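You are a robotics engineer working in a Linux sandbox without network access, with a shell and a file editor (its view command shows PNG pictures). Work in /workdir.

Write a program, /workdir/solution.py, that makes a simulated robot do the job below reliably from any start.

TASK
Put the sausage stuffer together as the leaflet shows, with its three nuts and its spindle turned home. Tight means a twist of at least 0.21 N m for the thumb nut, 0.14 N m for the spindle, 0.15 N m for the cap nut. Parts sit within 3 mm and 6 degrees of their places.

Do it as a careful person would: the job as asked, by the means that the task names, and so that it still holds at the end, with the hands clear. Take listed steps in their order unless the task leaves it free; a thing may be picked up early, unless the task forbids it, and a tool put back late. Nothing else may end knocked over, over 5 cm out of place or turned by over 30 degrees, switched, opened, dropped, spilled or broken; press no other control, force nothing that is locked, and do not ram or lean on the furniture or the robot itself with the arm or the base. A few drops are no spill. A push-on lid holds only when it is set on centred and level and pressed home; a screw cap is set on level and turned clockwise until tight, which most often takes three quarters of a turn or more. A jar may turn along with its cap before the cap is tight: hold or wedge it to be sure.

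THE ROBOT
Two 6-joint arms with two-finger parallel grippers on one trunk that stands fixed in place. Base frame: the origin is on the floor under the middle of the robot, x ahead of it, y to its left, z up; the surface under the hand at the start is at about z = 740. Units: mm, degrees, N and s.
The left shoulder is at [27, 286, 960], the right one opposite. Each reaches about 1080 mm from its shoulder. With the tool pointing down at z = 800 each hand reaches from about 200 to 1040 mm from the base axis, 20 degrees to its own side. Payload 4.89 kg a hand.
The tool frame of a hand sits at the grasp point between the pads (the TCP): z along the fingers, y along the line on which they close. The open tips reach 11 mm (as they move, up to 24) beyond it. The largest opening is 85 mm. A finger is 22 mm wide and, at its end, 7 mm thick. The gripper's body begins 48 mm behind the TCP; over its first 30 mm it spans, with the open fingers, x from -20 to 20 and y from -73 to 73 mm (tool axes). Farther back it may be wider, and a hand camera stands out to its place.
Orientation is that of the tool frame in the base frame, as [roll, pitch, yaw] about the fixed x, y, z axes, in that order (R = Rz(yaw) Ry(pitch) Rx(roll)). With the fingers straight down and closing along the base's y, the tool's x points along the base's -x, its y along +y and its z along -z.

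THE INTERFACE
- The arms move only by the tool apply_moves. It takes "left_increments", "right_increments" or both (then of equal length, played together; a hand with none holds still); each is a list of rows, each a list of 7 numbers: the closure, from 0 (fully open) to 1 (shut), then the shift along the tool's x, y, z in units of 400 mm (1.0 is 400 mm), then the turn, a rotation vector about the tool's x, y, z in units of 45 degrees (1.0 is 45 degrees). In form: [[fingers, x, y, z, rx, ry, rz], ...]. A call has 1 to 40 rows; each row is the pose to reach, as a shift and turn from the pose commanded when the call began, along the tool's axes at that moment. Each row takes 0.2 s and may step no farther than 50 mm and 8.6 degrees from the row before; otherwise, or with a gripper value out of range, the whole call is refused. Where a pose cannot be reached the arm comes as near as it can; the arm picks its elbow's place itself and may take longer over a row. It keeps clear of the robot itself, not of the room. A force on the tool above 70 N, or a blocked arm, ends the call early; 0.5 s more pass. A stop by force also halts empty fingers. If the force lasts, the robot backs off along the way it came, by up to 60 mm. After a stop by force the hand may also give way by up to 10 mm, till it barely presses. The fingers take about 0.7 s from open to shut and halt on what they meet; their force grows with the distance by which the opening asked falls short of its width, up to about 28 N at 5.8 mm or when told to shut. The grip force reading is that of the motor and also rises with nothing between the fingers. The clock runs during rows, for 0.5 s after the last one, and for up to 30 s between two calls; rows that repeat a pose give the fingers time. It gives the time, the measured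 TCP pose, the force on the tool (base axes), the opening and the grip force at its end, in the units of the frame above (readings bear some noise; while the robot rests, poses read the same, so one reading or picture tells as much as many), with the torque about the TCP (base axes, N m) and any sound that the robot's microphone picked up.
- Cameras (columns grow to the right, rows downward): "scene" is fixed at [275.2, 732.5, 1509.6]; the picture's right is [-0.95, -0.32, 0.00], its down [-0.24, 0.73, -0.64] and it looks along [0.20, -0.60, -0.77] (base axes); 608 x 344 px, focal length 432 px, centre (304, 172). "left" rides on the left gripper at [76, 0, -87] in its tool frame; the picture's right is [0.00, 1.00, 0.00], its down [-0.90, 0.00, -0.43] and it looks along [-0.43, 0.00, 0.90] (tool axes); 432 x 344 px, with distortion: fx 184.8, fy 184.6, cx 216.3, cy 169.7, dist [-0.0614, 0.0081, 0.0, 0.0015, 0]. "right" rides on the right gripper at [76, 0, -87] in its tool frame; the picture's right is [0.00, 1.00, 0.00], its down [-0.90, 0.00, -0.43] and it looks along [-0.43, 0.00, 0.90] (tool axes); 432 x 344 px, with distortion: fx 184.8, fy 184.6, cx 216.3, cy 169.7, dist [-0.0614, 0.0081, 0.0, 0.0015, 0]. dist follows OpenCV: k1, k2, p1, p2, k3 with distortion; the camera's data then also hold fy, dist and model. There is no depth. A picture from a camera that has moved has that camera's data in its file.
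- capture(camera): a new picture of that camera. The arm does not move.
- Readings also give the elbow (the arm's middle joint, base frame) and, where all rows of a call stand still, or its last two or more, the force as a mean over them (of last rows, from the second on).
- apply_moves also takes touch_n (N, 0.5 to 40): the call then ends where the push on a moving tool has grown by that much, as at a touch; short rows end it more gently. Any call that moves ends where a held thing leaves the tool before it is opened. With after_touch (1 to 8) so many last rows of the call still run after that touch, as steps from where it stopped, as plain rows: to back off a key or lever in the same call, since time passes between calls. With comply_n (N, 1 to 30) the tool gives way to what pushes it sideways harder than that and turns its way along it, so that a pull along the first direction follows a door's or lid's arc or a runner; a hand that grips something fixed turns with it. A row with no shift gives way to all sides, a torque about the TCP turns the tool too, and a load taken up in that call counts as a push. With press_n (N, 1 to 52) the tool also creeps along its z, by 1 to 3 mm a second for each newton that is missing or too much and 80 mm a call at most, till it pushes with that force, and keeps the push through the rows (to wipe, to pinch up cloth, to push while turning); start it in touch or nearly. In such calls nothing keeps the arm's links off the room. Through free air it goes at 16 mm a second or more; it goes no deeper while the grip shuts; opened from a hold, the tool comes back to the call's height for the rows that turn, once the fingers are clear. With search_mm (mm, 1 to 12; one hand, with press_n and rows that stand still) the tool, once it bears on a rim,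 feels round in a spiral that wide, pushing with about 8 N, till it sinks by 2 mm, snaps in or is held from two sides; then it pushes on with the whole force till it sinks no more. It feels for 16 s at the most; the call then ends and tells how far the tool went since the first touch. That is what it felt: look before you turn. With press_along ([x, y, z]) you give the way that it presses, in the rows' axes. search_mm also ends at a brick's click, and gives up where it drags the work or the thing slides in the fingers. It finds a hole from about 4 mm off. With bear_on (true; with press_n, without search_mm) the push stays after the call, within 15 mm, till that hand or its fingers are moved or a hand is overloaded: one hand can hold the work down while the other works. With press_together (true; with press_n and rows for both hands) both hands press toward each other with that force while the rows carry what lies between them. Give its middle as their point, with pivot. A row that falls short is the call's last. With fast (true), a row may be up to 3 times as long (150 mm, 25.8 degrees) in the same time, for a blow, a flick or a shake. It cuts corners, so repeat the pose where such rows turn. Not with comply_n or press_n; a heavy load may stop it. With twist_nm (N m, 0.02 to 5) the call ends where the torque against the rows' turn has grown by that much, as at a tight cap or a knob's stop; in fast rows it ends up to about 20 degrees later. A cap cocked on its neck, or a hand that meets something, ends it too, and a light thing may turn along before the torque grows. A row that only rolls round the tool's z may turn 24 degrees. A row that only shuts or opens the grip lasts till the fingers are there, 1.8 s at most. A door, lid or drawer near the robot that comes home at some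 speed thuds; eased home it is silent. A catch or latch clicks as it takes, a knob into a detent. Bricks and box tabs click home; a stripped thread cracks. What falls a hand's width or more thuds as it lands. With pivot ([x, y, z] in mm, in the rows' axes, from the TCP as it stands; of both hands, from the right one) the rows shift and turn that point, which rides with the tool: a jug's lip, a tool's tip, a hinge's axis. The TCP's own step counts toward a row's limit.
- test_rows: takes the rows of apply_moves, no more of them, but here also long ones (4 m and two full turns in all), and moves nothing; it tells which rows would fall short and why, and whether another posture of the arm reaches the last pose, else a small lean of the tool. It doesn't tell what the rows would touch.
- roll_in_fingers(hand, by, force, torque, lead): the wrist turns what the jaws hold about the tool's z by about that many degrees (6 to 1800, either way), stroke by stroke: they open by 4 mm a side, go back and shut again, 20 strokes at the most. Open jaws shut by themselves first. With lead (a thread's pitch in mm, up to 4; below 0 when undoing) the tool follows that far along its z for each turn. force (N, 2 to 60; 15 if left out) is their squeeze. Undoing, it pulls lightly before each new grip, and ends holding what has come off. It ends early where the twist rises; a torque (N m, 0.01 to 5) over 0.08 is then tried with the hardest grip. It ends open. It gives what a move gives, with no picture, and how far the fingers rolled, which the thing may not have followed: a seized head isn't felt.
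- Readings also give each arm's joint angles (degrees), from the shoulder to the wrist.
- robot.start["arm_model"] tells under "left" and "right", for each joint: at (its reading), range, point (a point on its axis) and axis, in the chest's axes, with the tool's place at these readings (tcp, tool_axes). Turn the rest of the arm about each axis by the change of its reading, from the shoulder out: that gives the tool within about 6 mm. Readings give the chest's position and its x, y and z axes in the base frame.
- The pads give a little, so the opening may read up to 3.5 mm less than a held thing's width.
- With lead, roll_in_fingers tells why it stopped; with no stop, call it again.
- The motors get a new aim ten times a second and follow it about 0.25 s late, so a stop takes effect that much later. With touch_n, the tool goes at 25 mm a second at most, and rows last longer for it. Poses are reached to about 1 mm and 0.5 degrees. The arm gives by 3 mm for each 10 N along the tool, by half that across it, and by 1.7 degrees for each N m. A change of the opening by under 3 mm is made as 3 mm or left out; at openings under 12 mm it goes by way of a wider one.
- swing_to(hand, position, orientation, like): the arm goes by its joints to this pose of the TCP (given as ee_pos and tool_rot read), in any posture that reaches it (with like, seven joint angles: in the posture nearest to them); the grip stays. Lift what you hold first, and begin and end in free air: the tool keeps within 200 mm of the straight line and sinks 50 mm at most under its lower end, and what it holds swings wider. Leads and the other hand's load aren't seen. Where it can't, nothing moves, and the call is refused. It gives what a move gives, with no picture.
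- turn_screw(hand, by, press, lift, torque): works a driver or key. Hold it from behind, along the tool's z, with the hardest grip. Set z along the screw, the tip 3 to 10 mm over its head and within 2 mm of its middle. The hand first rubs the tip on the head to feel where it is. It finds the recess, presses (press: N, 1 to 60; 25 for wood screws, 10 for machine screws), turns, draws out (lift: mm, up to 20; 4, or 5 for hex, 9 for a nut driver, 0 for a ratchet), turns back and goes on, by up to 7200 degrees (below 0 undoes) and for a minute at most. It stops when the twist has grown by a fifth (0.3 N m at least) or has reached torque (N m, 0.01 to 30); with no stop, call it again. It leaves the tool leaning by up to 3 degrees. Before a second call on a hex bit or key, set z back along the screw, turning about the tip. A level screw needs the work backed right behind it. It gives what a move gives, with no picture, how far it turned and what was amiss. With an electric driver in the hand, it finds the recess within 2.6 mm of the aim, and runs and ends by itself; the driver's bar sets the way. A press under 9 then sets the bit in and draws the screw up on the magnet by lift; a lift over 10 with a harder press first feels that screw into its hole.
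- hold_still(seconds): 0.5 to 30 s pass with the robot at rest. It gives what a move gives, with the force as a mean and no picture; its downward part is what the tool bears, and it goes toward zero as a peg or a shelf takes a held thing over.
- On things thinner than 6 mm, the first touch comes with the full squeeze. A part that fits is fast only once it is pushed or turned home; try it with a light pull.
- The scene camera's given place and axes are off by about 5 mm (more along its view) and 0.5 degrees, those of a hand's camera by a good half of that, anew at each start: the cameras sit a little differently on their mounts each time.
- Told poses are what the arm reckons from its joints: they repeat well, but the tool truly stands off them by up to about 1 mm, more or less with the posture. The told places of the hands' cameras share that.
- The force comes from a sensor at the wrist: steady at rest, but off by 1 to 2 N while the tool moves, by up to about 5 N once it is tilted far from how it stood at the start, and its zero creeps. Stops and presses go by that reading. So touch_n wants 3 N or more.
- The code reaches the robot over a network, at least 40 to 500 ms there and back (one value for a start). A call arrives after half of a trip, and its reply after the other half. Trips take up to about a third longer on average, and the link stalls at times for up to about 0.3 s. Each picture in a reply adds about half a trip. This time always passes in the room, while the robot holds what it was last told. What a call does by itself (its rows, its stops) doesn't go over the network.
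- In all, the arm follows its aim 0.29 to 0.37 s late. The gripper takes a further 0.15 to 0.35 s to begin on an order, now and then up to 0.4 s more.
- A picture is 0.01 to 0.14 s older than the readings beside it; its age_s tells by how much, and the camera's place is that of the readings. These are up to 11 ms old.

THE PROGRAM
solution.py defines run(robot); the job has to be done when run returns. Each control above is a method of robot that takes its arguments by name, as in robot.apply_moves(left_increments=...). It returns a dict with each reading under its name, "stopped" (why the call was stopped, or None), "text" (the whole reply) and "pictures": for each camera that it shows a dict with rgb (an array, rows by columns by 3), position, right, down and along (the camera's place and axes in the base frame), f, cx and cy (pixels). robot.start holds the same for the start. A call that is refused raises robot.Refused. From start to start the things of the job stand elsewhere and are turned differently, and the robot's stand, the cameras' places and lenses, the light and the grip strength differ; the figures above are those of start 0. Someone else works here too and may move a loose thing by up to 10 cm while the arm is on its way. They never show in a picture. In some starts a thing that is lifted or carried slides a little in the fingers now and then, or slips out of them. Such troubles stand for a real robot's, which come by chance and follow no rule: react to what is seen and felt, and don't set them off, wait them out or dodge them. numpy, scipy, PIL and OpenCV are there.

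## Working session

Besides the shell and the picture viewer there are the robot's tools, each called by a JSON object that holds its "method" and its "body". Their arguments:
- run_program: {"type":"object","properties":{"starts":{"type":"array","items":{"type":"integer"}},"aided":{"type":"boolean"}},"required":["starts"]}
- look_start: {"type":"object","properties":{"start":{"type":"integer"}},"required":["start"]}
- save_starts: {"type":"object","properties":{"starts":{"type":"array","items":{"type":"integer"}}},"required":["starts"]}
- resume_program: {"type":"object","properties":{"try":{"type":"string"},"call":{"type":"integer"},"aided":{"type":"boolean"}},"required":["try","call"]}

Start 0 reads:
time_s: 0.0
left_ee_pos: [535.6, 164.9, 1048.6]
left_tool_rot: [-180.0, 0.0, -179.9]
left_contact_force: [0.0, 0.0, 0.0]
left_wrist_torque: [0.0, 0.0, 0.0]
left_width: 85.0
left_finger_force: 0.0
left_joint angles: [13.8, 5.7, 0.0, 97.9, 103.6, 90.0, 13.9]
left_elbow: [98.9, 403.0, 1383.0]
right_ee_pos: [674.6, -441.0, 1023.2]
right_tool_rot: [-180.0, 0.0, 180.0]
right_contact_force: [0.0, 0.0, 0.0]
right_wrist_torque: [0.0, 0.0, 0.0]
right_width: 85.0
right_finger_force: 0.0
right_joint angles: [-14.6, 16.6, 0.0, 88.5, 105.2, 90.0, -14.5]
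right_elbow: [178.8, -444.2, 1366.9]
chest position: [-0.1, -0.1, 960.0]
chest axes: [[1.0, 0.0004, 0.0], [-0.0004, 1.0, 0.0], [0.0, 0.0, 1.0]]
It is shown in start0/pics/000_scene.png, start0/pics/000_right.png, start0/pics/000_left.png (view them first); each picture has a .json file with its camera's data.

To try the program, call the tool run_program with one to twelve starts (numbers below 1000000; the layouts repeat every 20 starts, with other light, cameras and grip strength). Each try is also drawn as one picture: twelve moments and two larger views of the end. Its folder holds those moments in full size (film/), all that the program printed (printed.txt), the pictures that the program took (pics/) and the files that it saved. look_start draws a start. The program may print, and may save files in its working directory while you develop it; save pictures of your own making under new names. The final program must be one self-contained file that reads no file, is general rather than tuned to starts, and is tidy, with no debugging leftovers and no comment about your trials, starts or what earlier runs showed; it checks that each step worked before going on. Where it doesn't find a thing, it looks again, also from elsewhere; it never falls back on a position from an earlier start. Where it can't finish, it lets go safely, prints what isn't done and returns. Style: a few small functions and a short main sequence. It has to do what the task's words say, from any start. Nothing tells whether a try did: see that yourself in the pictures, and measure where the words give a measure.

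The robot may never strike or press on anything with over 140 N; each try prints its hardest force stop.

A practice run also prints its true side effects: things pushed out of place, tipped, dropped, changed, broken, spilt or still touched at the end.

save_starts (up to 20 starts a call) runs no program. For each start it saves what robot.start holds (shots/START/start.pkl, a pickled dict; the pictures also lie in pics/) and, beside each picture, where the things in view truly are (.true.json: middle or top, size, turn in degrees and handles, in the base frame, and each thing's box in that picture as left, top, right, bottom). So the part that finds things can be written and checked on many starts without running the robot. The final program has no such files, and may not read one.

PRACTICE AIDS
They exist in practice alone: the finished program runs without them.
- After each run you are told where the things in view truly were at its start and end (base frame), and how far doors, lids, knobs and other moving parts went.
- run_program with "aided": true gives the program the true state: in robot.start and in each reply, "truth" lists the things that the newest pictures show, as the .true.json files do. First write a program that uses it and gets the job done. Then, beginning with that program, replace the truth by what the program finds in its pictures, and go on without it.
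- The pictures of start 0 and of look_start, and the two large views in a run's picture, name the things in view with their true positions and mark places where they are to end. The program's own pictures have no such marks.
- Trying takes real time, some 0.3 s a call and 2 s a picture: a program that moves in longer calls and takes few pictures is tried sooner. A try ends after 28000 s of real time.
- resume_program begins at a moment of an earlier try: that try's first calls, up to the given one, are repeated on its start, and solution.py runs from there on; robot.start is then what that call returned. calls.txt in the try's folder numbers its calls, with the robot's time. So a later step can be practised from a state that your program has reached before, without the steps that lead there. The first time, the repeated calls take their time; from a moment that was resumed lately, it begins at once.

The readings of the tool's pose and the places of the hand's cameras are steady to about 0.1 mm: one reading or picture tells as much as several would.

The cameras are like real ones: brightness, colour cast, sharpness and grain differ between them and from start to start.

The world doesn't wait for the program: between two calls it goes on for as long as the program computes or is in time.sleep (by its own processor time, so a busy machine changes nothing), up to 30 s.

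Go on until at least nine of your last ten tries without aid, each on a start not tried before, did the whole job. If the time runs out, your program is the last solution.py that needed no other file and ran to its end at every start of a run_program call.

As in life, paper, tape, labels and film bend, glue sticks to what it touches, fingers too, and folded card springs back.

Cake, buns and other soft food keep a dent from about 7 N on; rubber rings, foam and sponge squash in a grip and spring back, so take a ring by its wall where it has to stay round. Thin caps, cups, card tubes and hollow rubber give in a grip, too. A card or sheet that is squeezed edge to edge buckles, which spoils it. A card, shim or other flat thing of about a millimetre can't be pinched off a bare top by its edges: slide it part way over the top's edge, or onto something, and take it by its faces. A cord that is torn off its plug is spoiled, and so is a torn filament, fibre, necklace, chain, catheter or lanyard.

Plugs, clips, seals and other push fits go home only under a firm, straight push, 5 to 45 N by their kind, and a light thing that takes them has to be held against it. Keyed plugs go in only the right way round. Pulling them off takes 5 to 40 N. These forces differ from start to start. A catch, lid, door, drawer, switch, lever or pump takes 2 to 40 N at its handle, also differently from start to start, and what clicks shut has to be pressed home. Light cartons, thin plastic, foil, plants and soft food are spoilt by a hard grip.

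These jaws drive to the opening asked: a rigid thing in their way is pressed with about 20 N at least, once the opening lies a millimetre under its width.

```bash
cd /workdir; ls -laR . | head -50; cat start0/pics/*.json; nproc; free -g; python3 -V
```

```text
.:
total 16
drwxr-xr-x  4 agent agent 4096 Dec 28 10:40 .
drwxr-xr-x 22 root  root  4096 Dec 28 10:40 ..
drwxr-xr-x  2 agent agent 4096 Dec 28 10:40 pics
drwxr-xr-x  3 agent agent 4096 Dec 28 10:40 start0

./pics:
total 8
drwxr-xr-x 2 agent agent 4096 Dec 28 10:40 .
drwxr-xr-x 4 agent agent 4096 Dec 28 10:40 ..

./start0:
total 12
drwxr-xr-x 3 agent agent 4096 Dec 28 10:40 .
drwxr-xr-x 4 agent agent 4096 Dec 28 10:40 ..
drwxr-xr-x 2 agent agent 4096 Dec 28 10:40 pics

./start0/pics:
total 800
drwxr-xr-x 2 agent agent   4096 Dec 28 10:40 .
drwxr-xr-x 3 agent agent   4096 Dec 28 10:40 ..
-rw-r--r-- 1 agent agent    268 Jan  1  1970 000_left.json
-rw-r--r-- 1 agent agent 206121 Jan  1  1970 000_left.png
-rw-r--r-- 1 agent agent    269 Jan  1  1970 000_right.json
-rw-r--r-- 1 agent agent 220285 Jan  1  1970 000_right.png
-rw-r--r-- 1 agent agent    195 Jan  1  1970 000_scene.json
-rw-r--r-- 1 agent agent 364933 Jan  1  1970 000_scene.png
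{"position": [459.1, 166.0, 1135.2], "right": [-0.0002, 1.0, 0.0009], "down": [0.9032, -0.0002, 0.4292], "along": [0.4292, 0.001, -0.9032], "f": 184.8, "cx": 216.3, "cy": 169.7, "fy": 184.6, "dist": [-0.0614, 0.0081, 0.0, 0.0015, 0], "model": "radial", "age_s": 0.048}{"position": [598.1, -439.5, 1110.0], "right": [0.0016, 1.0, 0.0012], "down": [0.9028, -0.0019, 0.4299], "along": [0.4299, 0.0004, -0.9028], "f": 184.8, "cx": 216.3, "cy": 169.7, "fy": 184.6, "dist": [-0.0614, 0.0081, 0.0, 0.0015, 0], "model": "radial", "age_s": 0.041}{"position": [275.2, 732.5, 1509.6], "right": [-0.949, -0.3154, 0.0], "down": [-0.2431, 0.7315, -0.637], "along": [0.2009, -0.6045, -0.7708], "f": 431.5, "cx": 304.0, "cy": 172.0, "age_s": 0.065}2
               total        used        free      shared  buff/cache   available
Mem:               3           0           3           0           0           3
Swap:              0           0           0
Python 3.13.15
```

View /workdir/start0/pics/000_scene.png

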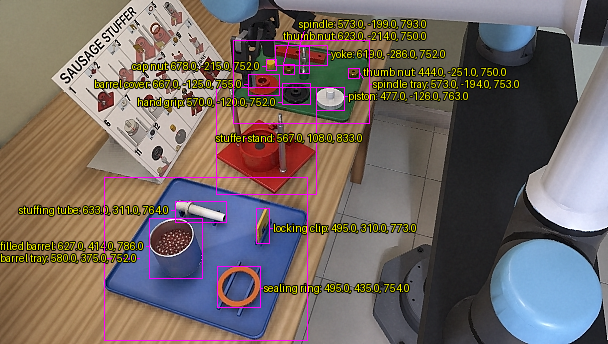

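View /workdir/start0/pics/000_right.png

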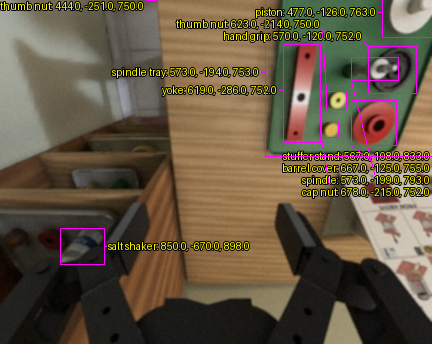

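View /workdir/start0/pics/000_left.png

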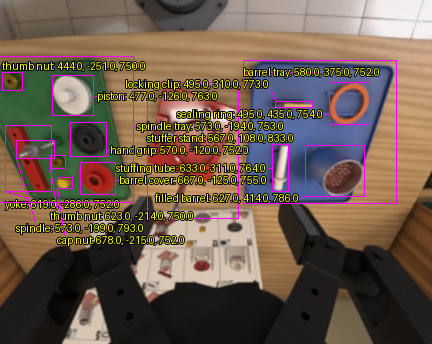

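{"method": "save_starts", "body": {"starts": [0,1,2,3,4,5,6,7,8,9,10,11,12,13,14,15,16,17,18,19]}}

```text
shots/0: start.pkl, pics/000_scene.true.json, pics/000_right.true.json, pics/000_left.true.json
shots/1: start.pkl, pics/000_scene.true.json, pics/000_right.true.json, pics/000_left.true.json
shots/2: start.pkl, pics/000_scene.true.json, pics/000_right.true.json, pics/000_left.true.json
shots/3: start.pkl, pics/000_scene.true.json, pics/000_right.true.json, pics/000_left.true.json
shots/4: start.pkl, pics/000_scene.true.json, pics/000_right.true.json, pics/000_left.true.json
shots/5: start.pkl, pics/000_scene.true.json, pics/000_right.true.json, pics/000_left.true.json
shots/6: start.pkl, pics/000_scene.true.json, pics/000_right.true.json, pics/000_left.true.json
shots/7: start.pkl, pics/000_scene.true.json, pics/000_right.true.json, pics/000_left.true.json
shots/8: start.pkl, pics/000_scene.true.json, pics/000_right.true.json, pics/000_left.true.json
shots/9: start.pkl, pics/000_scene.true.json, pics/000_right.true.json, pics/000_left.true.json
shots/10: start.pkl, pics/000_scene.true.json, pics/000_right.true.json, pics/000_left.true.json
shots/11: start.pkl, pics/000_scene.true.json, pics/000_right.true.json, pics/000_left.true.json
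shots/12: start.pkl, pics/000_scene.true.json, pics/000_right.true.json, pics/000_left.true.json
shots/13: start.pkl, pics/000_scene.true.json, pics/000_right.true.json, pics/000_left.true.json
shots/14: start.pkl, pics/000_scene.true.json, pics/000_right.true.json, pics/000_left.true.json
shots/15: start.pkl, pics/000_scene.true.json, pics/000_right.true.json, pics/000_left.true.json
shots/16: start.pkl, pics/000_scene.true.json, pics/000_right.true.json, pics/000_left.true.json
shots/17: start.pkl, pics/000_scene.true.json, pics/000_right.true.json, pics/000_left.true.json
shots/18: start.pkl, pics/000_scene.true.json, pics/000_right.true.json, pics/000_left.true.json
shots/19: start.pkl, pics/000_scene.true.json, pics/000_right.true.json, pics/000_left.true.json
```

{"method": "look_start", "body": {"start": 1}}

```text
time_s: 0.0
left_ee_pos: [536.7, 306.8, 1012.2]
left_tool_rot: [180.0, 0.0, -180.0]
left_contact_force: [0.0, 0.0, 0.0]
left_wrist_torque: [0.0, 0.0, 0.0]
left_width: 85.3
left_finger_force: 0.1
left_joint angles: [-2.5, 0.2, 0.0, 109.3, 109.5, 90.0, -2.5]
left_elbow: [62.0, 412.8, 1385.1]
right_ee_pos: [538.6, -155.5, 1046.6]
right_tool_rot: [180.0, 0.0, 180.0]
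right_contact_force: [0.0, 0.0, 0.0]
right_wrist_torque: [0.0, 0.0, 0.0]
right_width: 85.3
right_finger_force: 0.1
right_joint angles: [14.7, 6.7, 0.0, 97.1, 103.8, 90.0, 14.7]
right_elbow: [106.0, -401.0, 1382.0]
chest position: [0.0, 0.0, 959.8]
chest axes: [[1.0, 0.0, 0.0], [0.0, 1.0, 0.0], [0.0, 0.0, 1.0]]
pictures: runs/002_start1/pics/000_scene.png, runs/002_start1/pics/000_right.png, runs/002_start1/pics/000_left.png
```

```bash
cd /workdir; ls -R shots/0 runs; cat shots/0/pics/000_scene.true.json; python3 -c "
import pickle
d=pickle.load(open('shots/0/start.pkl','rb'))
for k,v in d.items():
    if k=='pictures':
        for c,p in v.items(): print(c,{a:(b if a!='rgb' else b.shape) for a,b in p.items()})
    else: print(k,v)
"; pip list 2>/dev/null; which gcc g++ cc
```

```text
runs:
002_start1

runs/002_start1:
pics

runs/002_start1/pics:
000_left.json
000_left.png
000_right.json
000_right.png
000_scene.json
000_scene.png

shots/0:
pics
start.pkl

shots/0/pics:
000_left.json
000_left.png
000_left.true.json
000_right.json
000_right.png
000_right.true.json
000_scene.json
000_scene.png
000_scene.true.json
{"time_s": 0.0, "things": [{"name": "stuffer stand", "centre": [567.0, 108.0, 833.0], "size": [180.0, 155.0, 186.0], "yaw": -19.0, "tilt": 0, "foot_top_z": [740.0, 926.0], "box": [216, 87, 316, 194]}, {"name": "sealing ring", "centre": [495.0, 435.0, 754.0], "size": [80.0, 80.0, 5.0], "yaw": -90.0, "tilt": 0, "foot_top_z": [752.0, 757.0], "box": [217, 266, 260, 307]}, {"name": "filled barrel", "centre": [627.0, 414.0, 786.0], "size": [80.0, 80.0, 85.0], "yaw": -166.0, "tilt": 0, "foot_top_z": [744.0, 829.0], "box": [149, 218, 202, 278]}, {"name": "piston", "centre": [477.0, -126.0, 763.0], "size": [73.0, 73.0, 38.0], "yaw": -89.0, "tilt": 0, "foot_top_z": [744.0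, 782.0], "box": [316, 87, 344, 110]}, {"name": "barrel cover", "centre": [667.0, -125.0, 755.0], "size": [86.0, 86.0, 22.0], "yaw": -89.0, "tilt": 0, "foot_top_z": [744.0, 766.0], "box": [248, 74, 279, 95]}, {"name": "yoke", "centre": [619.0, -286.0, 752.0], "size": [164.0, 30.0, 16.0], "yaw": 1.0, "tilt": 0, "foot_top_z": [744.0, 760.0], "box": [275, 45, 327, 65]}, {"name": "hand grip", "centre": [570.0, -120.0, 752.0], "size": [76.0, 76.0, 16.0], "yaw": -89.0, "tilt": 0, "foot_top_z": [744.0, 760.0], "box": [282, 83, 310, 104]}, {"name": "stuffing tube", "centre": [633.0, 311.0, 764.0], "size": [32.0, 107.0, 32.0], "yaw": -90.0, "tilt": 5, "foot_top_z": [746.0, 781.0], "box": [175, 201, 226, 222]}, {"name": "locking clip", "centre": [495.0, 310.0, 773.0], "size": [51.0, 5.0, 58.0], "yaw": -90.0, "tilt": 0, "foot_top_z": [744.0, 802.0], "box": [256, 208, 269, 243]}, {"name": "thumb nut", "centre": [623.0, -214.0, 750.0], "size": [30.0, 30.0, 13.0], "yaw": 16.0, "tilt": 0, "foot_top_z": [744.0, 757.0], "box": [283, 64, 294, 74]}, {"name": "thumb nut", "centre": [444.0, -251.0, 750.0], "size": [30.0, 30.0, 13.0], "yaw": 88.0, "tilt": 0, "foot_top_z": [744.0, 757.0], "box": [348, 68, 359, 78]}, {"name": "spindle", "centre": [573.0, -199.0, 793.0], "size": [28.0, 28.0, 98.0], "yaw": -89.0, "tilt": 0, "foot_top_z": [744.0, 842.0], "box": [299, 46, 309, 73]}, {"name": "cap nut", "centre": [678.0, -215.0, 752.0], "size": [27.0, 27.0, 17.0], "yaw": -89.0, "tilt": 0, "foot_top_z": [744.0, 761.0], "box": [266, 59, 276, 70]}, {"name": "salt shaker", "centre": [850.0, -670.0, 898.0], "size": [42.0, 42.0, 68.0], "yaw": -90.0, "tilt": 0, "foot_top_z": [864.0, 932.0]}, {"name": "barrel tray", "centre": [580.0, 375.0, 752.0], "size": [280.0, 320.0, 24.0], "yaw": -90.0, "tilt": 0, "foot_top_z":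 [740.0, 764.0], "box": [104, 177, 307, 340]}, {"name": "spindle tray", "centre": [573.0, -194.0, 753.0], "size": [280.0, 320.0, 26.0], "yaw": -89.0, "tilt": 0, "foot_top_z": [740.0, 766.0], "box": [233, 40, 369, 123]}]}stopped None
text time_s: 0.0
left_ee_pos: [535.6, 164.9, 1048.6]
left_tool_rot: [-180.0, 0.0, -179.9]
left_contact_force: [0.0, 0.0, 0.0]
left_wrist_torque: [0.0, 0.0, 0.0]
left_width: 85.0
left_finger_force: 0.0
left_joint angles: [13.8, 5.7, 0.0, 97.9, 103.6, 90.0, 13.9]
left_elbow: [98.9, 403.0, 1383.0]
right_ee_pos: [674.6, -441.0, 1023.2]
right_tool_rot: [-180.0, 0.0, 180.0]
right_contact_force: [0.0, 0.0, 0.0]
right_wrist_torque: [0.0, 0.0, 0.0]
right_width: 85.0
right_finger_force: 0.0
right_joint angles: [-14.6, 16.6, 0.0, 88.5, 105.2, 90.0, -14.5]
right_elbow: [178.8, -444.2, 1366.9]
chest position: [-0.1, -0.1, 960.0]
chest axes: [[1.0, 0.0004, 0.0], [-0.0004, 1.0, 0.0], [0.0, 0.0, 1.0]]
time_s 0.0
left_ee_pos [535.6, 164.9, 1048.6]
left_tool_rot [-180.0, 0.0, -179.9]
left_contact_force [0.0, 0.0, 0.0]
left_wrist_torque [0.0, 0.0, 0.0]
left_width 85.0
left_finger_force 0.0
left_joint angles [13.8, 5.7, 0.0, 97.9, 103.6, 90.0, 13.9]
left_elbow [98.9, 403.0, 1383.0]
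right_ee_pos [674.6, -441.0, 1023.2]
right_tool_rot [-180.0, 0.0, 180.0]
right_contact_force [0.0, 0.0, 0.0]
right_wrist_torque [0.0, 0.0, 0.0]
right_width 85.0
right_finger_force 0.0
right_joint angles [-14.6, 16.6, 0.0, 88.5, 105.2, 90.0, -14.5]
right_elbow [178.8, -444.2, 1366.9]
chest position [-0.1, -0.1, 960.0]
chest axes [[1.0, 0.0004, 0.0], [-0.0004, 1.0, 0.0], [0.0, 0.0, 1.0]]
scene {'position': array([ 275.2,  732.5, 1509.6]), 'right': array([-0.949 , -0.3154,  0.    ]), 'down': array([-0.2431,  0.7315, -0.637 ]), 'along': array([ 0.2009, -0.6045, -0.7708]), 'f': 431.5, 'cx': 304.0, 'cy': 172.0, 'age_s': 0.065, 'rgb': (344, 608, 3)}
right {'position': array([ 598.1, -439.5, 1110. ]), 'right': array([0.0016, 1.    , 0.0012]), 'down': array([ 0.9028, -0.0019,  0.4299]), 'along': array([ 4.299e-01,  4.000e-04, -9.028e-01]), 'f': 184.8, 'cx': 216.3, 'cy': 169.7, 'fy': 184.6, 'dist': array([-0.0614,  0.0081,  0.    ,  0.0015,  0.    ]), 'model': 'radial', 'age_s': 0.041, 'rgb': (344, 432, 3)}
left {'position': array([ 459.1,  166. , 1135.2]), 'right': array([-2.e-04,  1.e+00,  9.e-04]), 'down': array([ 9.032e-01, -2.000e-04,  4.292e-01]), 'along': array([ 0.4292,  0.001 , -0.9032]), 'f': 184.8, 'cx': 216.3, 'cy': 169.7, 'fy': 184.6, 'dist': array([-0.0614,  0.0081,  0.    ,  0.0015,  0.    ]), 'model': 'radial', 'age_s': 0.048, 'rgb': (344, 432, 3)}
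arm_model {'left': {'at': [13.83, 5.66, 0.0, 97.93, 103.59, 90.0, 13.86], 'range': [[-170.0, 170.0], [-95.0, 112.0], [0.0, 0.0], [2.0, 164.0], [-66.0, 273.0], [-170.0, 170.0], [-175.0, 175.0]], 'point': [[60.0, 420.0, 0.0], [27.0, 286.0, 0.0], [27.0, 286.0, 0.0], [99.0, 403.2, 422.9], [469.0, 312.1, 330.8], [438.6, 188.8, 330.8], [535.7, 164.9, 230.8]], 'axis': [[0.0, 0.0, -1.0], [0.2391, 0.971, 0.0], [0.0, 0.0, 0.0], [0.2391, 0.971, 0.0], [-0.2391, -0.971, 0.0], [0.971, -0.2391, 0.0], [0.0, 0.0, 1.0]], 'slides': [False, False, False, False, False, False, False], 'tcp': [535.7, 164.9, 88.8], 'tool_axes': [[-1.0, -0.0006, 0.0], [-0.0006, 1.0, 0.0], [0.0, 0.0, -1.0]]}, 'right': {'at': [-14.59, 16.59, 0.0, 88.53, 105.17, 89.99, -14.52], 'range': [[-170.0, 170.0], [-95.0, 112.0], [0.0, 0.0], [2.0, 164.0], [-66.0, 273.0], [-170.0, 170.0], [-175.0, 175.0]], 'point': [[60.0, -420.0, 0.0], [94.8, -286.5, 0.0], [94.8, -286.5, 0.0], [179.2, -443.8, 407.3], [545.5, -539.1, 305.0], [577.4, -416.2, 305.0], [674.3, -441.4, 205.1]], 'axis': [[0.0, 0.0, 1.0], [0.2519, 0.9678, 0.0], [0.0, 0.0, 0.0], [0.2519, 0.9678, 0.0], [-0.2519, -0.9678, 0.0], [-0.9678, 0.2519, -0.0008], [0.0008, -0.0001, -1.0]], 'slides': [False, False, False, False, False, False, False], 'tcp': [674.4, -441.4, 63.0], 'tool_axes': [[-1.0, 0.0013, -0.0008], [0.0013, 1.0, -0.0001], [0.0008, -0.0001, -1.0]]}}which: no gcc in (/usr/local/sbin:/usr/local/bin:/usr/sbin:/usr/bin:/sbin:/bin)
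which: no g++ in (/usr/local/sbin:/usr/local/bin:/usr/sbin:/usr/bin:/sbin:/bin)
which: no cc in (/usr/local/sbin:/usr/local/bin:/usr/sbin:/usr/bin:/sbin:/bin)
```

View /workdir/runs/002_start1/pics/000_scene.png

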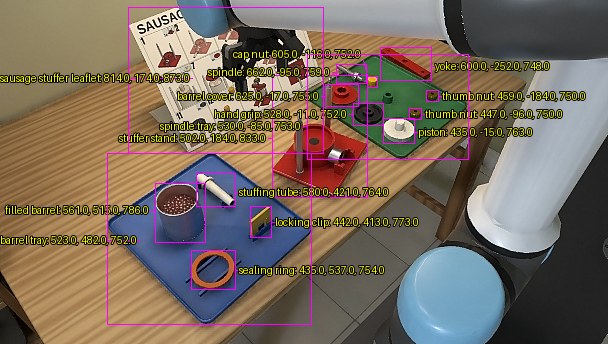

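```bash
cd /workdir; mkdir -p tmp; cat > up.py <<'E'
import sys
from PIL import Image
# up.py in out scale [l t r b]
im=Image.open(sys.argv[1]).convert('RGB'); s=float(sys.argv[3])
if len(sys.argv)>4: im=im.crop(tuple(map(int,sys.argv[4:8])))
im.resize((int(im.width*s),int(im.height*s)),Image.LANCZOS).save(sys.argv[2])
E
python3 up.py shots/0/pics/000_scene.png tmp/a.png 3
python3 - <<'E'
import json,glob
for s in range(20):
    T={}
    for c in ['scene','left','right']:
        for t in json.load(open(f'shots/{s}/pics/000_{c}.true.json'))['things']:
            T[(t['name'],tuple(t['centre']))]=t
    print('==',s)
    print('; '.join(f"{t['name']} {[int(x) for x in t['centre']]} y{int(t['yaw'])} t{t['tilt']}" for k,t in sorted(T.items())))
E
python3 -c "import cv2,scipy,numpy;print(cv2.__version__,scipy.__version__,numpy.__version__)"; python3 -c "import matplotlib" ; python3 -c "import mujoco"; python3 -c "import torch"
```

```text
== 0
barrel cover [667, -125, 755] y-89 t0; barrel tray [580, 375, 752] y-90 t0; cap nut [678, -215, 752] y-89 t0; filled barrel [627, 414, 786] y-166 t0; hand grip [570, -120, 752] y-89 t0; locking clip [495, 310, 773] y-90 t0; piston [477, -126, 763] y-89 t0; salt shaker [850, -670, 898] y-90 t0; sealing ring [495, 435, 754] y-90 t0; spindle [573, -199, 793] y-89 t0; spindle tray [573, -194, 753] y-89 t0; stuffer stand [567, 108, 833] y-19 t0; stuffing tube [633, 311, 764] y-90 t5; thumb nut [444, -251, 750] y88 t0; thumb nut [623, -214, 750] y16 t0; yoke [619, -286, 752] y1 t0
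== 1
barrel cover [625, -17, 755] y-90 t0; barrel tray [523, 482, 752] y-87 t0; cap nut [605, -116, 752] y162 t0; filled barrel [561, 515, 786] y-106 t0; hand grip [528, -11, 752] y-90 t0; locking clip [442, 413, 773] y-87 t0; piston [435, -15, 763] y-90 t0; sausage stuffer leaflet [814, 174, 873] y-93 t0; sealing ring [435, 537, 754] y-87 t0; spindle [662, -95, 759] y-177 t93; spindle tray [530, -85, 753] y-90 t0; stuffer stand [502, 184, 833] y-73 t0; stuffing tube [580, 421, 764] y-87 t5; thumb nut [447, -96, 750] y-17 t0; thumb nut [459, -184, 750] y24 t0; yoke [600, -252, 748] y174 t0
== 2
barrel cover [513, -144, 755] y-87 t0; cap nut [567, -226, 752] y138 t0; filled barrel [500, 385, 786] y-90 t0; hand grip [416, -144, 752] y-87 t0; locking clip [345, 260, 773] y-90 t0; piston [323, -153, 763] y-87 t0; salt shaker [700, -720, 898] y-90 t0; sausage stuffer leaflet [723, 6, 873] y-86 t0; sealing ring [345, 385, 754] y-90 t0; spindle [412, -255, 756] y-100 t83; spindle tray [422, -218, 753] y-87 t0; stuffer stand [436, 59, 833] y24 t0; stuffing tube [495, 239, 757] y-148 t13; thumb nut [319, -249, 750] y-87 t0; thumb nut [344, -345, 750] y168 t0; yoke [472, -307, 752] y4 t0
== 3
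barrel cover [666, -16, 755] y-91 t0; barrel tray [565, 497, 752] y-83 t0; cap nut [633, -118, 752] y128 t0; filled barrel [583, 522, 786] y22 t0; hand grip [569, -9, 752] y-91 t0; locking clip [489, 422, 773] y-83 t0; piston [476, -12, 763] y-91 t0; sausage stuffer leaflet [866, 215, 873] y-92 t0; sealing ring [473, 546, 754] y-83 t0; spindle [425, -81, 759] y12 t95; spindle tray [571, -83, 753] y-91 t0; stuffer stand [604, 190, 833] y-82 t0; stuffing tube [643, 396, 761] y3 t2; thumb nut [497, -204, 750] y135 t0; thumb nut [499, -113, 750] y-64 t0; yoke [614, -176, 752] y-1 t0
== 4
barrel cover [524, -76, 755] y-92 t0; barrel tray [430, 425, 752] y-90 t0; cap nut [558, -159, 752] y6 t0; filled barrel [502, 446, 786] y63 t0; hand grip [428, -66, 752] y-92 t0; locking clip [345, 360, 773] y-90 t0; piston [335, -66, 763] y-92 t0; sausage stuffer leaflet [722, 179, 873] y-93 t0; sealing ring [345, 485, 754] y-90 t0; spindle [359, -142, 756] y143 t83; spindle tray [427, -140, 753] y-92 t0; stuffer stand [463, 136, 833] y21 t0; stuffing tube [476, 302, 761] y53 t3; thumb nut [292, -154, 750] y-179 t0; thumb nut [346, -250, 750] y14 t0; yoke [468, -234, 752] y-2 t0
== 5
barrel cover [688, -90, 755] y9 t0; barrel tray [580, 375, 752] y-90 t0; cap nut [682, -170, 752] y-13 t0; filled barrel [636, 446, 786] y-72 t0; hand grip [578, -111, 752] y-90 t0; locking clip [495, 310, 773] y-90 t0; piston [485, -115, 763] y-90 t0; sausage stuffer leaflet [856, 117, 873] y-89 t0; sealing ring [495, 435, 754] y-90 t0; spindle [585, -218, 756] y0 t83; spindle tray [580, -184, 753] y-90 t0; stuffer stand [580, 97, 833] y26 t0; stuffing tube [576, 319, 757] y-42 t10; thumb nut [452, -273, 750] y-171 t0; thumb nut [509, -222, 750] y-45 t0; yoke [579, -371, 748] y-172 t0
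== 6
barrel cover [558, 25, 755] y-91 t0; barrel tray [480, 525, 752] y-90 t0; cap nut [533, -69, 752] y49 t0; filled barrel [508, 572, 786] y-66 t0; hand grip [461, 32, 752] y-91 t0; locking clip [395, 460, 773] y-90 t0; piston [368, 30, 763] y-91 t0; sausage stuffer leaflet [765, 279, 873] y-92 t0; sealing ring [395, 585, 754] y-90 t0; spindle [409, -79, 756] y16 t83; spindle tray [462, -42, 753] y-91 t0; stuffer stand [471, 237, 833] y-105 t0; stuffing tube [533, 461, 764] y-90 t5; thumb nut [328, -161, 750] y54 t0; thumb nut [357, -65, 750] y-91 t0; yoke [506, -134, 752] y-1 t0
== 7
barrel cover [615, -178, 755] y-91 t0; barrel tray [523, 341, 752] y-88 t0; cap nut [563, -259, 752] y-11 t0; filled barrel [562, 370, 786] y21 t0; hand grip [518, -170, 752] y-91 t0; locking clip [441, 273, 773] y-88 t0; piston [425, -171, 763] y-91 t0; sausage stuffer leaflet [821, 81, 873] y-93 t0; sealing ring [436, 398, 754] y-88 t0; spindle [506, -277, 756] y-105 t83; spindle tray [518, -244, 753] y-91 t0; stuffer stand [523, 38, 833] y37 t0; stuffing tube [579, 280, 764] y-87 t5; thumb nut [388, -360, 750] y-139 t0; thumb nut [413, -266, 750] y-91 t0; yoke [587, -346, 752] y-171 t0
== 8
barrel cover [507, -16, 755] y-87 t0; cap nut [522, -105, 752] y-87 t0; filled barrel [498, 545, 786] y-91 t0; hand grip [410, -15, 752] y-87 t0; locking clip [339, 424, 773] y-91 t0; piston [317, -24, 763] y-87 t0; sausage stuffer leaflet [723, 144, 873] y-89 t0; sealing ring [343, 549, 754] y-91 t0; spindle [464, -97, 756] y37 t83; spindle tray [416, -89, 753] y-87 t0; stuffer stand [428, 214, 833] y-176 t0; stuffing tube [418, 426, 757] y0 t23; thumb nut [285, -147, 750] y-55 t0; thumb nut [341, -113, 750] y-93 t0; yoke [466, -178, 752] y3 t0
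== 9
barrel cover [607, -68, 755] y-88 t0; barrel tray [530, 425, 752] y-90 t0; cap nut [658, -157, 752] y81 t0; filled barrel [579, 489, 786] y-29 t0; hand grip [510, -65, 752] y-88 t0; locking clip [445, 360, 773] y-90 t0; piston [417, -71, 763] y-88 t0; sausage stuffer leaflet [823, 191, 873] y-92 t0; sealing ring [445, 485, 754] y-90 t0; spindle [526, -178, 756] y-142 t83; spindle tray [514, -139, 753] y-88 t0; stuffer stand [555, 135, 833] y-77 t0; stuffing tube [589, 316, 761] y-12 t2; thumb nut [403, -248, 750] y165 t0; thumb nut [419, -156, 750] y-39 t0; yoke [561, -229, 752] y2 t0
== 10
barrel cover [612, -71, 755] y-87 t0; barrel tray [530, 425, 752] y-90 t0; cap nut [392, -178, 752] y90 t0; filled barrel [575, 493, 786] y-30 t0; hand grip [515, -70, 752] y-87 t0; locking clip [445, 360, 773] y-90 t0; piston [422, -80, 763] y-87 t0; salt shaker [800, -620, 898] y-90 t0; sausage stuffer leaflet [815, 130, 873] y-90 t0; sealing ring [445, 485, 754] y-90 t0; spindle [471, -164, 756] y162 t83; stuffer stand [508, 122, 833] y-100 t0; stuffing tube [591, 354, 757] y39 t13; thumb nut [425, -259, 750] y59 t0; thumb nut [566, -164, 750] y24 t0; yoke [571, -233, 752] y3 t0
== 11
barrel cover [645, -115, 755] y79 t0; cap nut [634, -229, 752] y-52 t0; filled barrel [600, 435, 786] y-90 t0; hand grip [528, -111, 752] y-90 t0; locking clip [445, 310, 773] y-90 t0; piston [435, -115, 763] y-90 t0; salt shaker [800, -670, 898] y-90 t0; sausage stuffer leaflet [823, 202, 873] y-91 t0; sealing ring [445, 435, 754] y-90 t0; spindle [384, -208, 758] y19 t93; spindle tray [530, -185, 753] y-90 t0; stuffer stand [516, 94, 833] y-81 t0; stuffing tube [585, 252, 760] y-63 t11; thumb nut [451, -304, 750] y-96 t0; thumb nut [461, -232, 750] y-177 t0; yoke [575, -277, 752] y0 t0
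== 12
barrel cover [525, -117, 755] y-90 t0; cap nut [312, -215, 752] y43 t0; filled barrel [464, 437, 786] y43 t0; hand grip [428, -111, 752] y-90 t0; locking clip [345, 314, 773] y-87 t0; piston [335, -115, 763] y-90 t0; salt shaker [700, -670, 898] y-90 t0; sausage stuffer leaflet [723, 114, 873] y-91 t0; sealing ring [339, 439, 754] y-87 t0; shaker tray [790, -740, 874] y-90 t0; spindle [399, -230, 756] y-3 t83; stuffer stand [467, 80, 833] y-97 t0; stuffing tube [483, 322, 764] y-87 t5; thumb nut [356, -282, 750] y129 t0; thumb nut [481, -224, 750] y-146 t0; yoke [475, -277, 752] y0 t0
== 13
barrel cover [675, -167, 755] y-90 t0; barrel tray [574, 334, 752] y-87 t0; cap nut [649, -245, 752] y42 t0; filled barrel [610, 393, 786] y27 t0; hand grip [578, -161, 752] y-90 t0; locking clip [493, 265, 773] y-87 t0; piston [485, -165, 763] y-90 t0; sausage stuffer leaflet [871, 133, 873] y-86 t0; sealing ring [487, 390, 754] y-87 t0; spindle [412, -157, 758] y178 t102; spindle tray [580, -235, 753] y-90 t0; stuffer stand [589, 36, 833] y-23 t0; stuffing tube [631, 273, 764] y-87 t5; thumb nut [460, -333, 750] y20 t0; thumb nut [543, -266, 750] y111 t0; yoke [654, -339, 752] y1 t0
== 14
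barrel cover [525, -17, 755] y-90 t0; barrel tray [422, 484, 752] y-90 t0; cap nut [573, -107, 752] y-33 t0; filled barrel [485, 512, 786] y-38 t0; hand grip [428, -11, 752] y-90 t0; locking clip [337, 419, 773] y-90 t0; piston [335, -15, 763] y-90 t0; sausage stuffer leaflet [718, 128, 873] y-92 t0; sealing ring [337, 544, 754] y-90 t0; spindle [261, -108, 758] y-174 t103; spindle tray [430, -85, 753] y-90 t0; stuffer stand [442, 193, 833] y88 t0; stuffing tube [490, 387, 757] y-137 t13; thumb nut [354, -170, 750] y-153 t0; thumb nut [461, -109, 750] y-158 t0; yoke [436, -270, 748] y-162 t0
== 15
barrel cover [520, -133, 755] y1 t0; cap nut [522, -222, 752] y-89 t0; filled barrel [447, 432, 786] y-20 t0; hand grip [413, -128, 752] y-89 t0; locking clip [331, 309, 773] y-93 t0; piston [320, -134, 763] y-89 t0; salt shaker [700, -670, 898] y-90 t0; sausage stuffer leaflet [710, 192, 873] y-88 t0; sealing ring [338, 434, 754] y-93 t0; spindle [433, -231, 756] y38 t83; spindle tray [417, -202, 753] y-89 t0; stuffer stand [458, 89, 833] y-21 t0; stuffing tube [487, 295, 757] y18 t13; thumb nut [303, -311, 750] y-34 t0; thumb nut [318, -212, 750] y6 t0; yoke [463, -293, 752] y1 t0
== 16
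barrel cover [515, 44, 755] y-90 t0; barrel tray [430, 525, 752] y-90 t0; cap nut [546, -31, 752] y-50 t0; filled barrel [475, 553, 786] y-109 t0; hand grip [418, 50, 752] y-90 t0; locking clip [345, 460, 773] y-90 t0; piston [325, 46, 763] y-90 t0; sausage stuffer leaflet [723, 339, 873] y-95 t0; sealing ring [345, 585, 754] y-90 t0; spindle [378, -54, 756] y-174 t83; spindle tray [421, -24, 753] y-90 t0; stuffer stand [461, 256, 833] y-73 t0; stuffing tube [483, 461, 764] y-90 t5; thumb nut [284, -116, 750] y-13 t0; thumb nut [316, -49, 750] y-90 t0; yoke [467, -224, 748] y176 t0
== 17
barrel cover [575, -67, 755] y-90 t0; barrel tray [480, 425, 752] y-90 t0; cap nut [563, -142, 752] y17 t0; filled barrel [570, 481, 786] y-72 t0; hand grip [478, -61, 752] y-90 t0; locking clip [395, 360, 773] y-90 t0; piston [385, -65, 763] y-90 t0; sausage stuffer leaflet [766, 203, 873] y-90 t0; sealing ring [395, 485, 754] y-90 t0; spindle [439, -164, 756] y-68 t83; spindle tray [480, -135, 753] y-90 t0; stuffer stand [415, 132, 833] y-31 t0; stuffing tube [533, 361, 764] y-90 t5; thumb nut [338, -137, 750] y149 t0; thumb nut [375, -226, 750] y-90 t0; yoke [525, -227, 752] y0 t0
== 18
barrel cover [672, -85, 755] y-91 t0; barrel tray [580, 425, 752] y-90 t0; cap nut [703, -173, 752] y-4 t0; filled barrel [640, 442, 786] y-18 t0; hand grip [575, -77, 752] y-91 t0; locking clip [495, 360, 773] y-90 t0; piston [482, -79, 763] y-91 t0; salt shaker [850, -620, 898] y-90 t0; sealing ring [495, 485, 754] y-90 t0; spindle [502, -157, 756] y30 t83; spindle tray [575, -151, 753] y-91 t0; stuffer stand [621, 127, 833] y74 t0; stuffing tube [658, 249, 753] y-67 t146; thumb nut [498, -259, 750] y-80 t0; thumb nut [641, -167, 750] y-2 t0; yoke [619, -244, 752] y-1 t0
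== 19
barrel cover [671, -97, 755] y-95 t0; cap nut [619, -167, 752] y-6 t0; filled barrel [672, 496, 786] y-125 t0; hand grip [575, -83, 752] y-95 t0; locking clip [496, 374, 773] y-90 t0; piston [482, -79, 763] y-95 t0; salt shaker [850, -620, 898] y-90 t0; sausage stuffer leaflet [873, 178, 873] y-90 t0; sealing ring [495, 499, 754] y-90 t0; spindle [570, -162, 793] y-95 t0; spindle tray [570, -157, 753] y-95 t0; stuffer stand [622, 142, 833] y-72 t0; stuffing tube [635, 376, 764] y-90 t5; thumb nut [451, -231, 750] y-143 t0; thumb nut [464, -173, 750] y-95 t0; yoke [607, -252, 752] y-5 t0
4.12.0 1.16.1 2.3.5Traceback (most recent call last):
  File "<string>", line 1, in <module>
    import matplotlib
ModuleNotFoundError: No module named 'matplotlib'
Traceback (most recent call last):
  File "<string>", line 1, in <module>
    import torch
ModuleNotFoundError: No module named 'torch'
```

View /workdir/tmp/a.png

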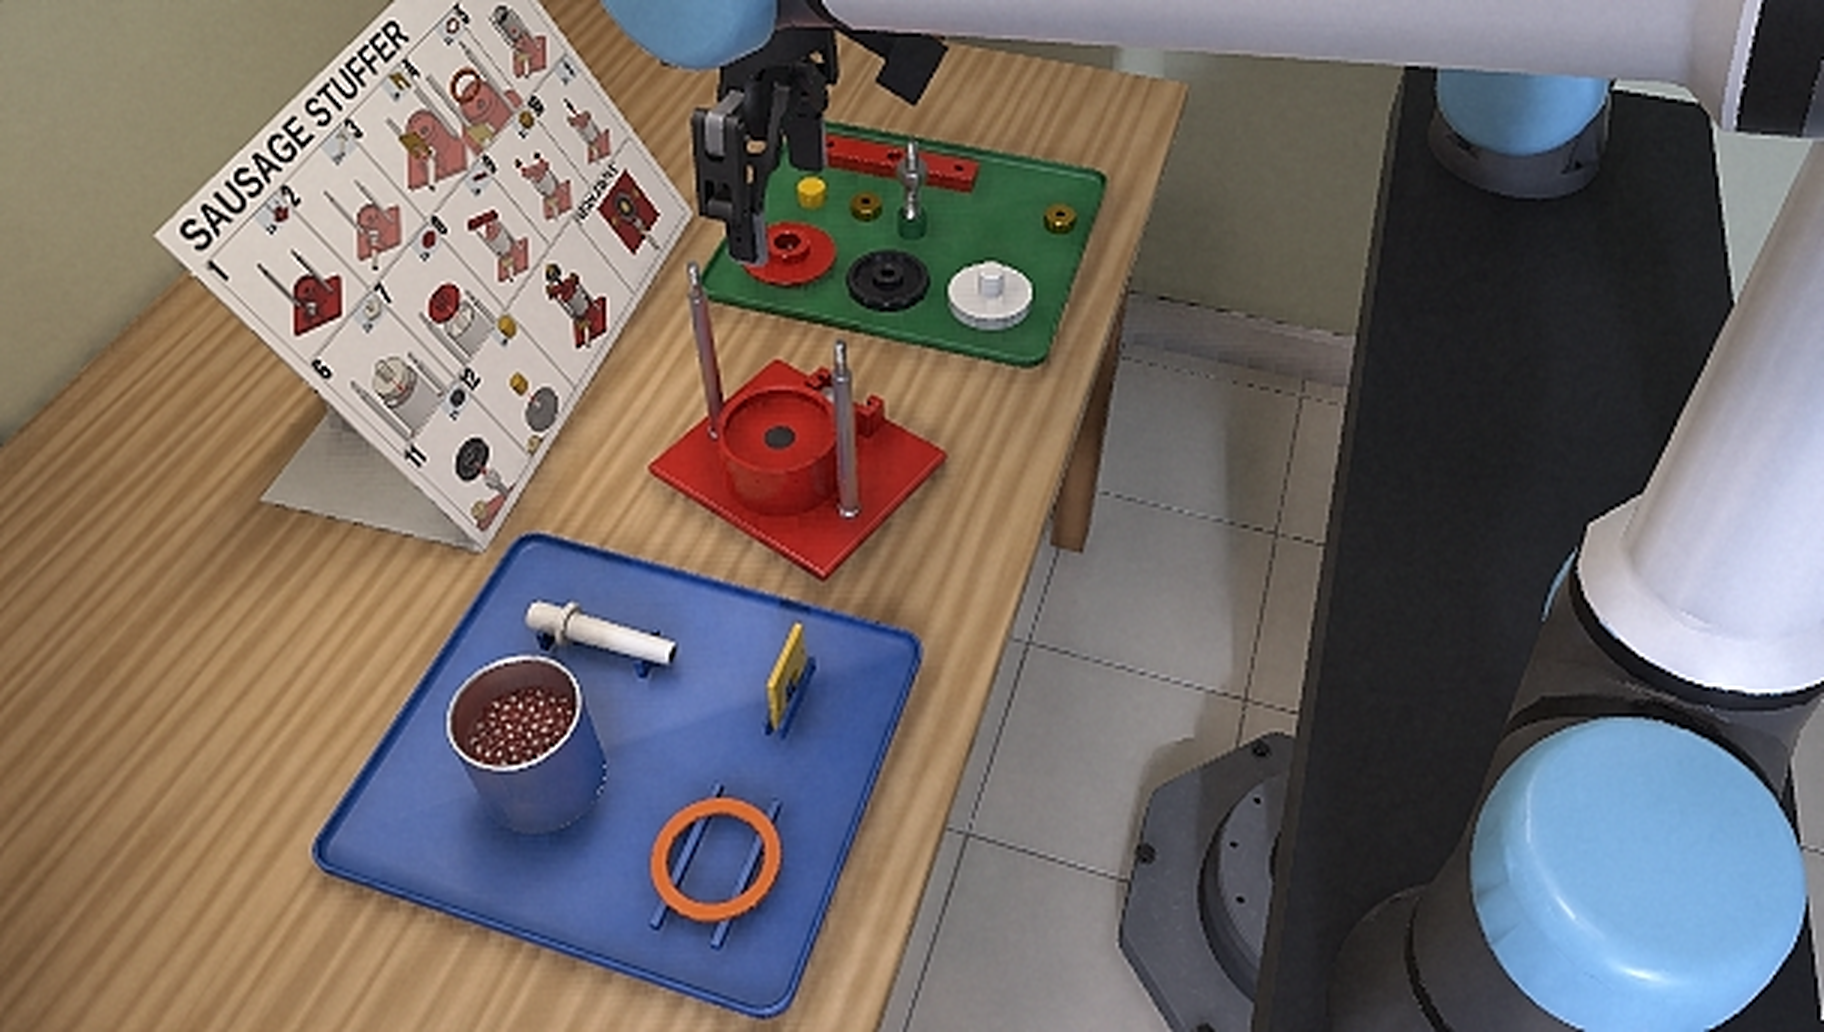

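```bash
cd /workdir; python3 - <<'E'
from PIL import Image, ImageDraw
for k in range(2):
    W=Image.new('RGB',(608*3,344*4))
    for i in range(10):
        s=k*10+i
        im=Image.open(f'shots/{s}/pics/000_scene.png').convert('RGB'); ImageDraw.Draw(im).text((5,5),str(s),fill=(255,255,0))
        W.paste(im,((i%3)*608,(i//3)*344))
    W.save(f'tmp/all{k}.png')
E
```

```text
(no output)
```

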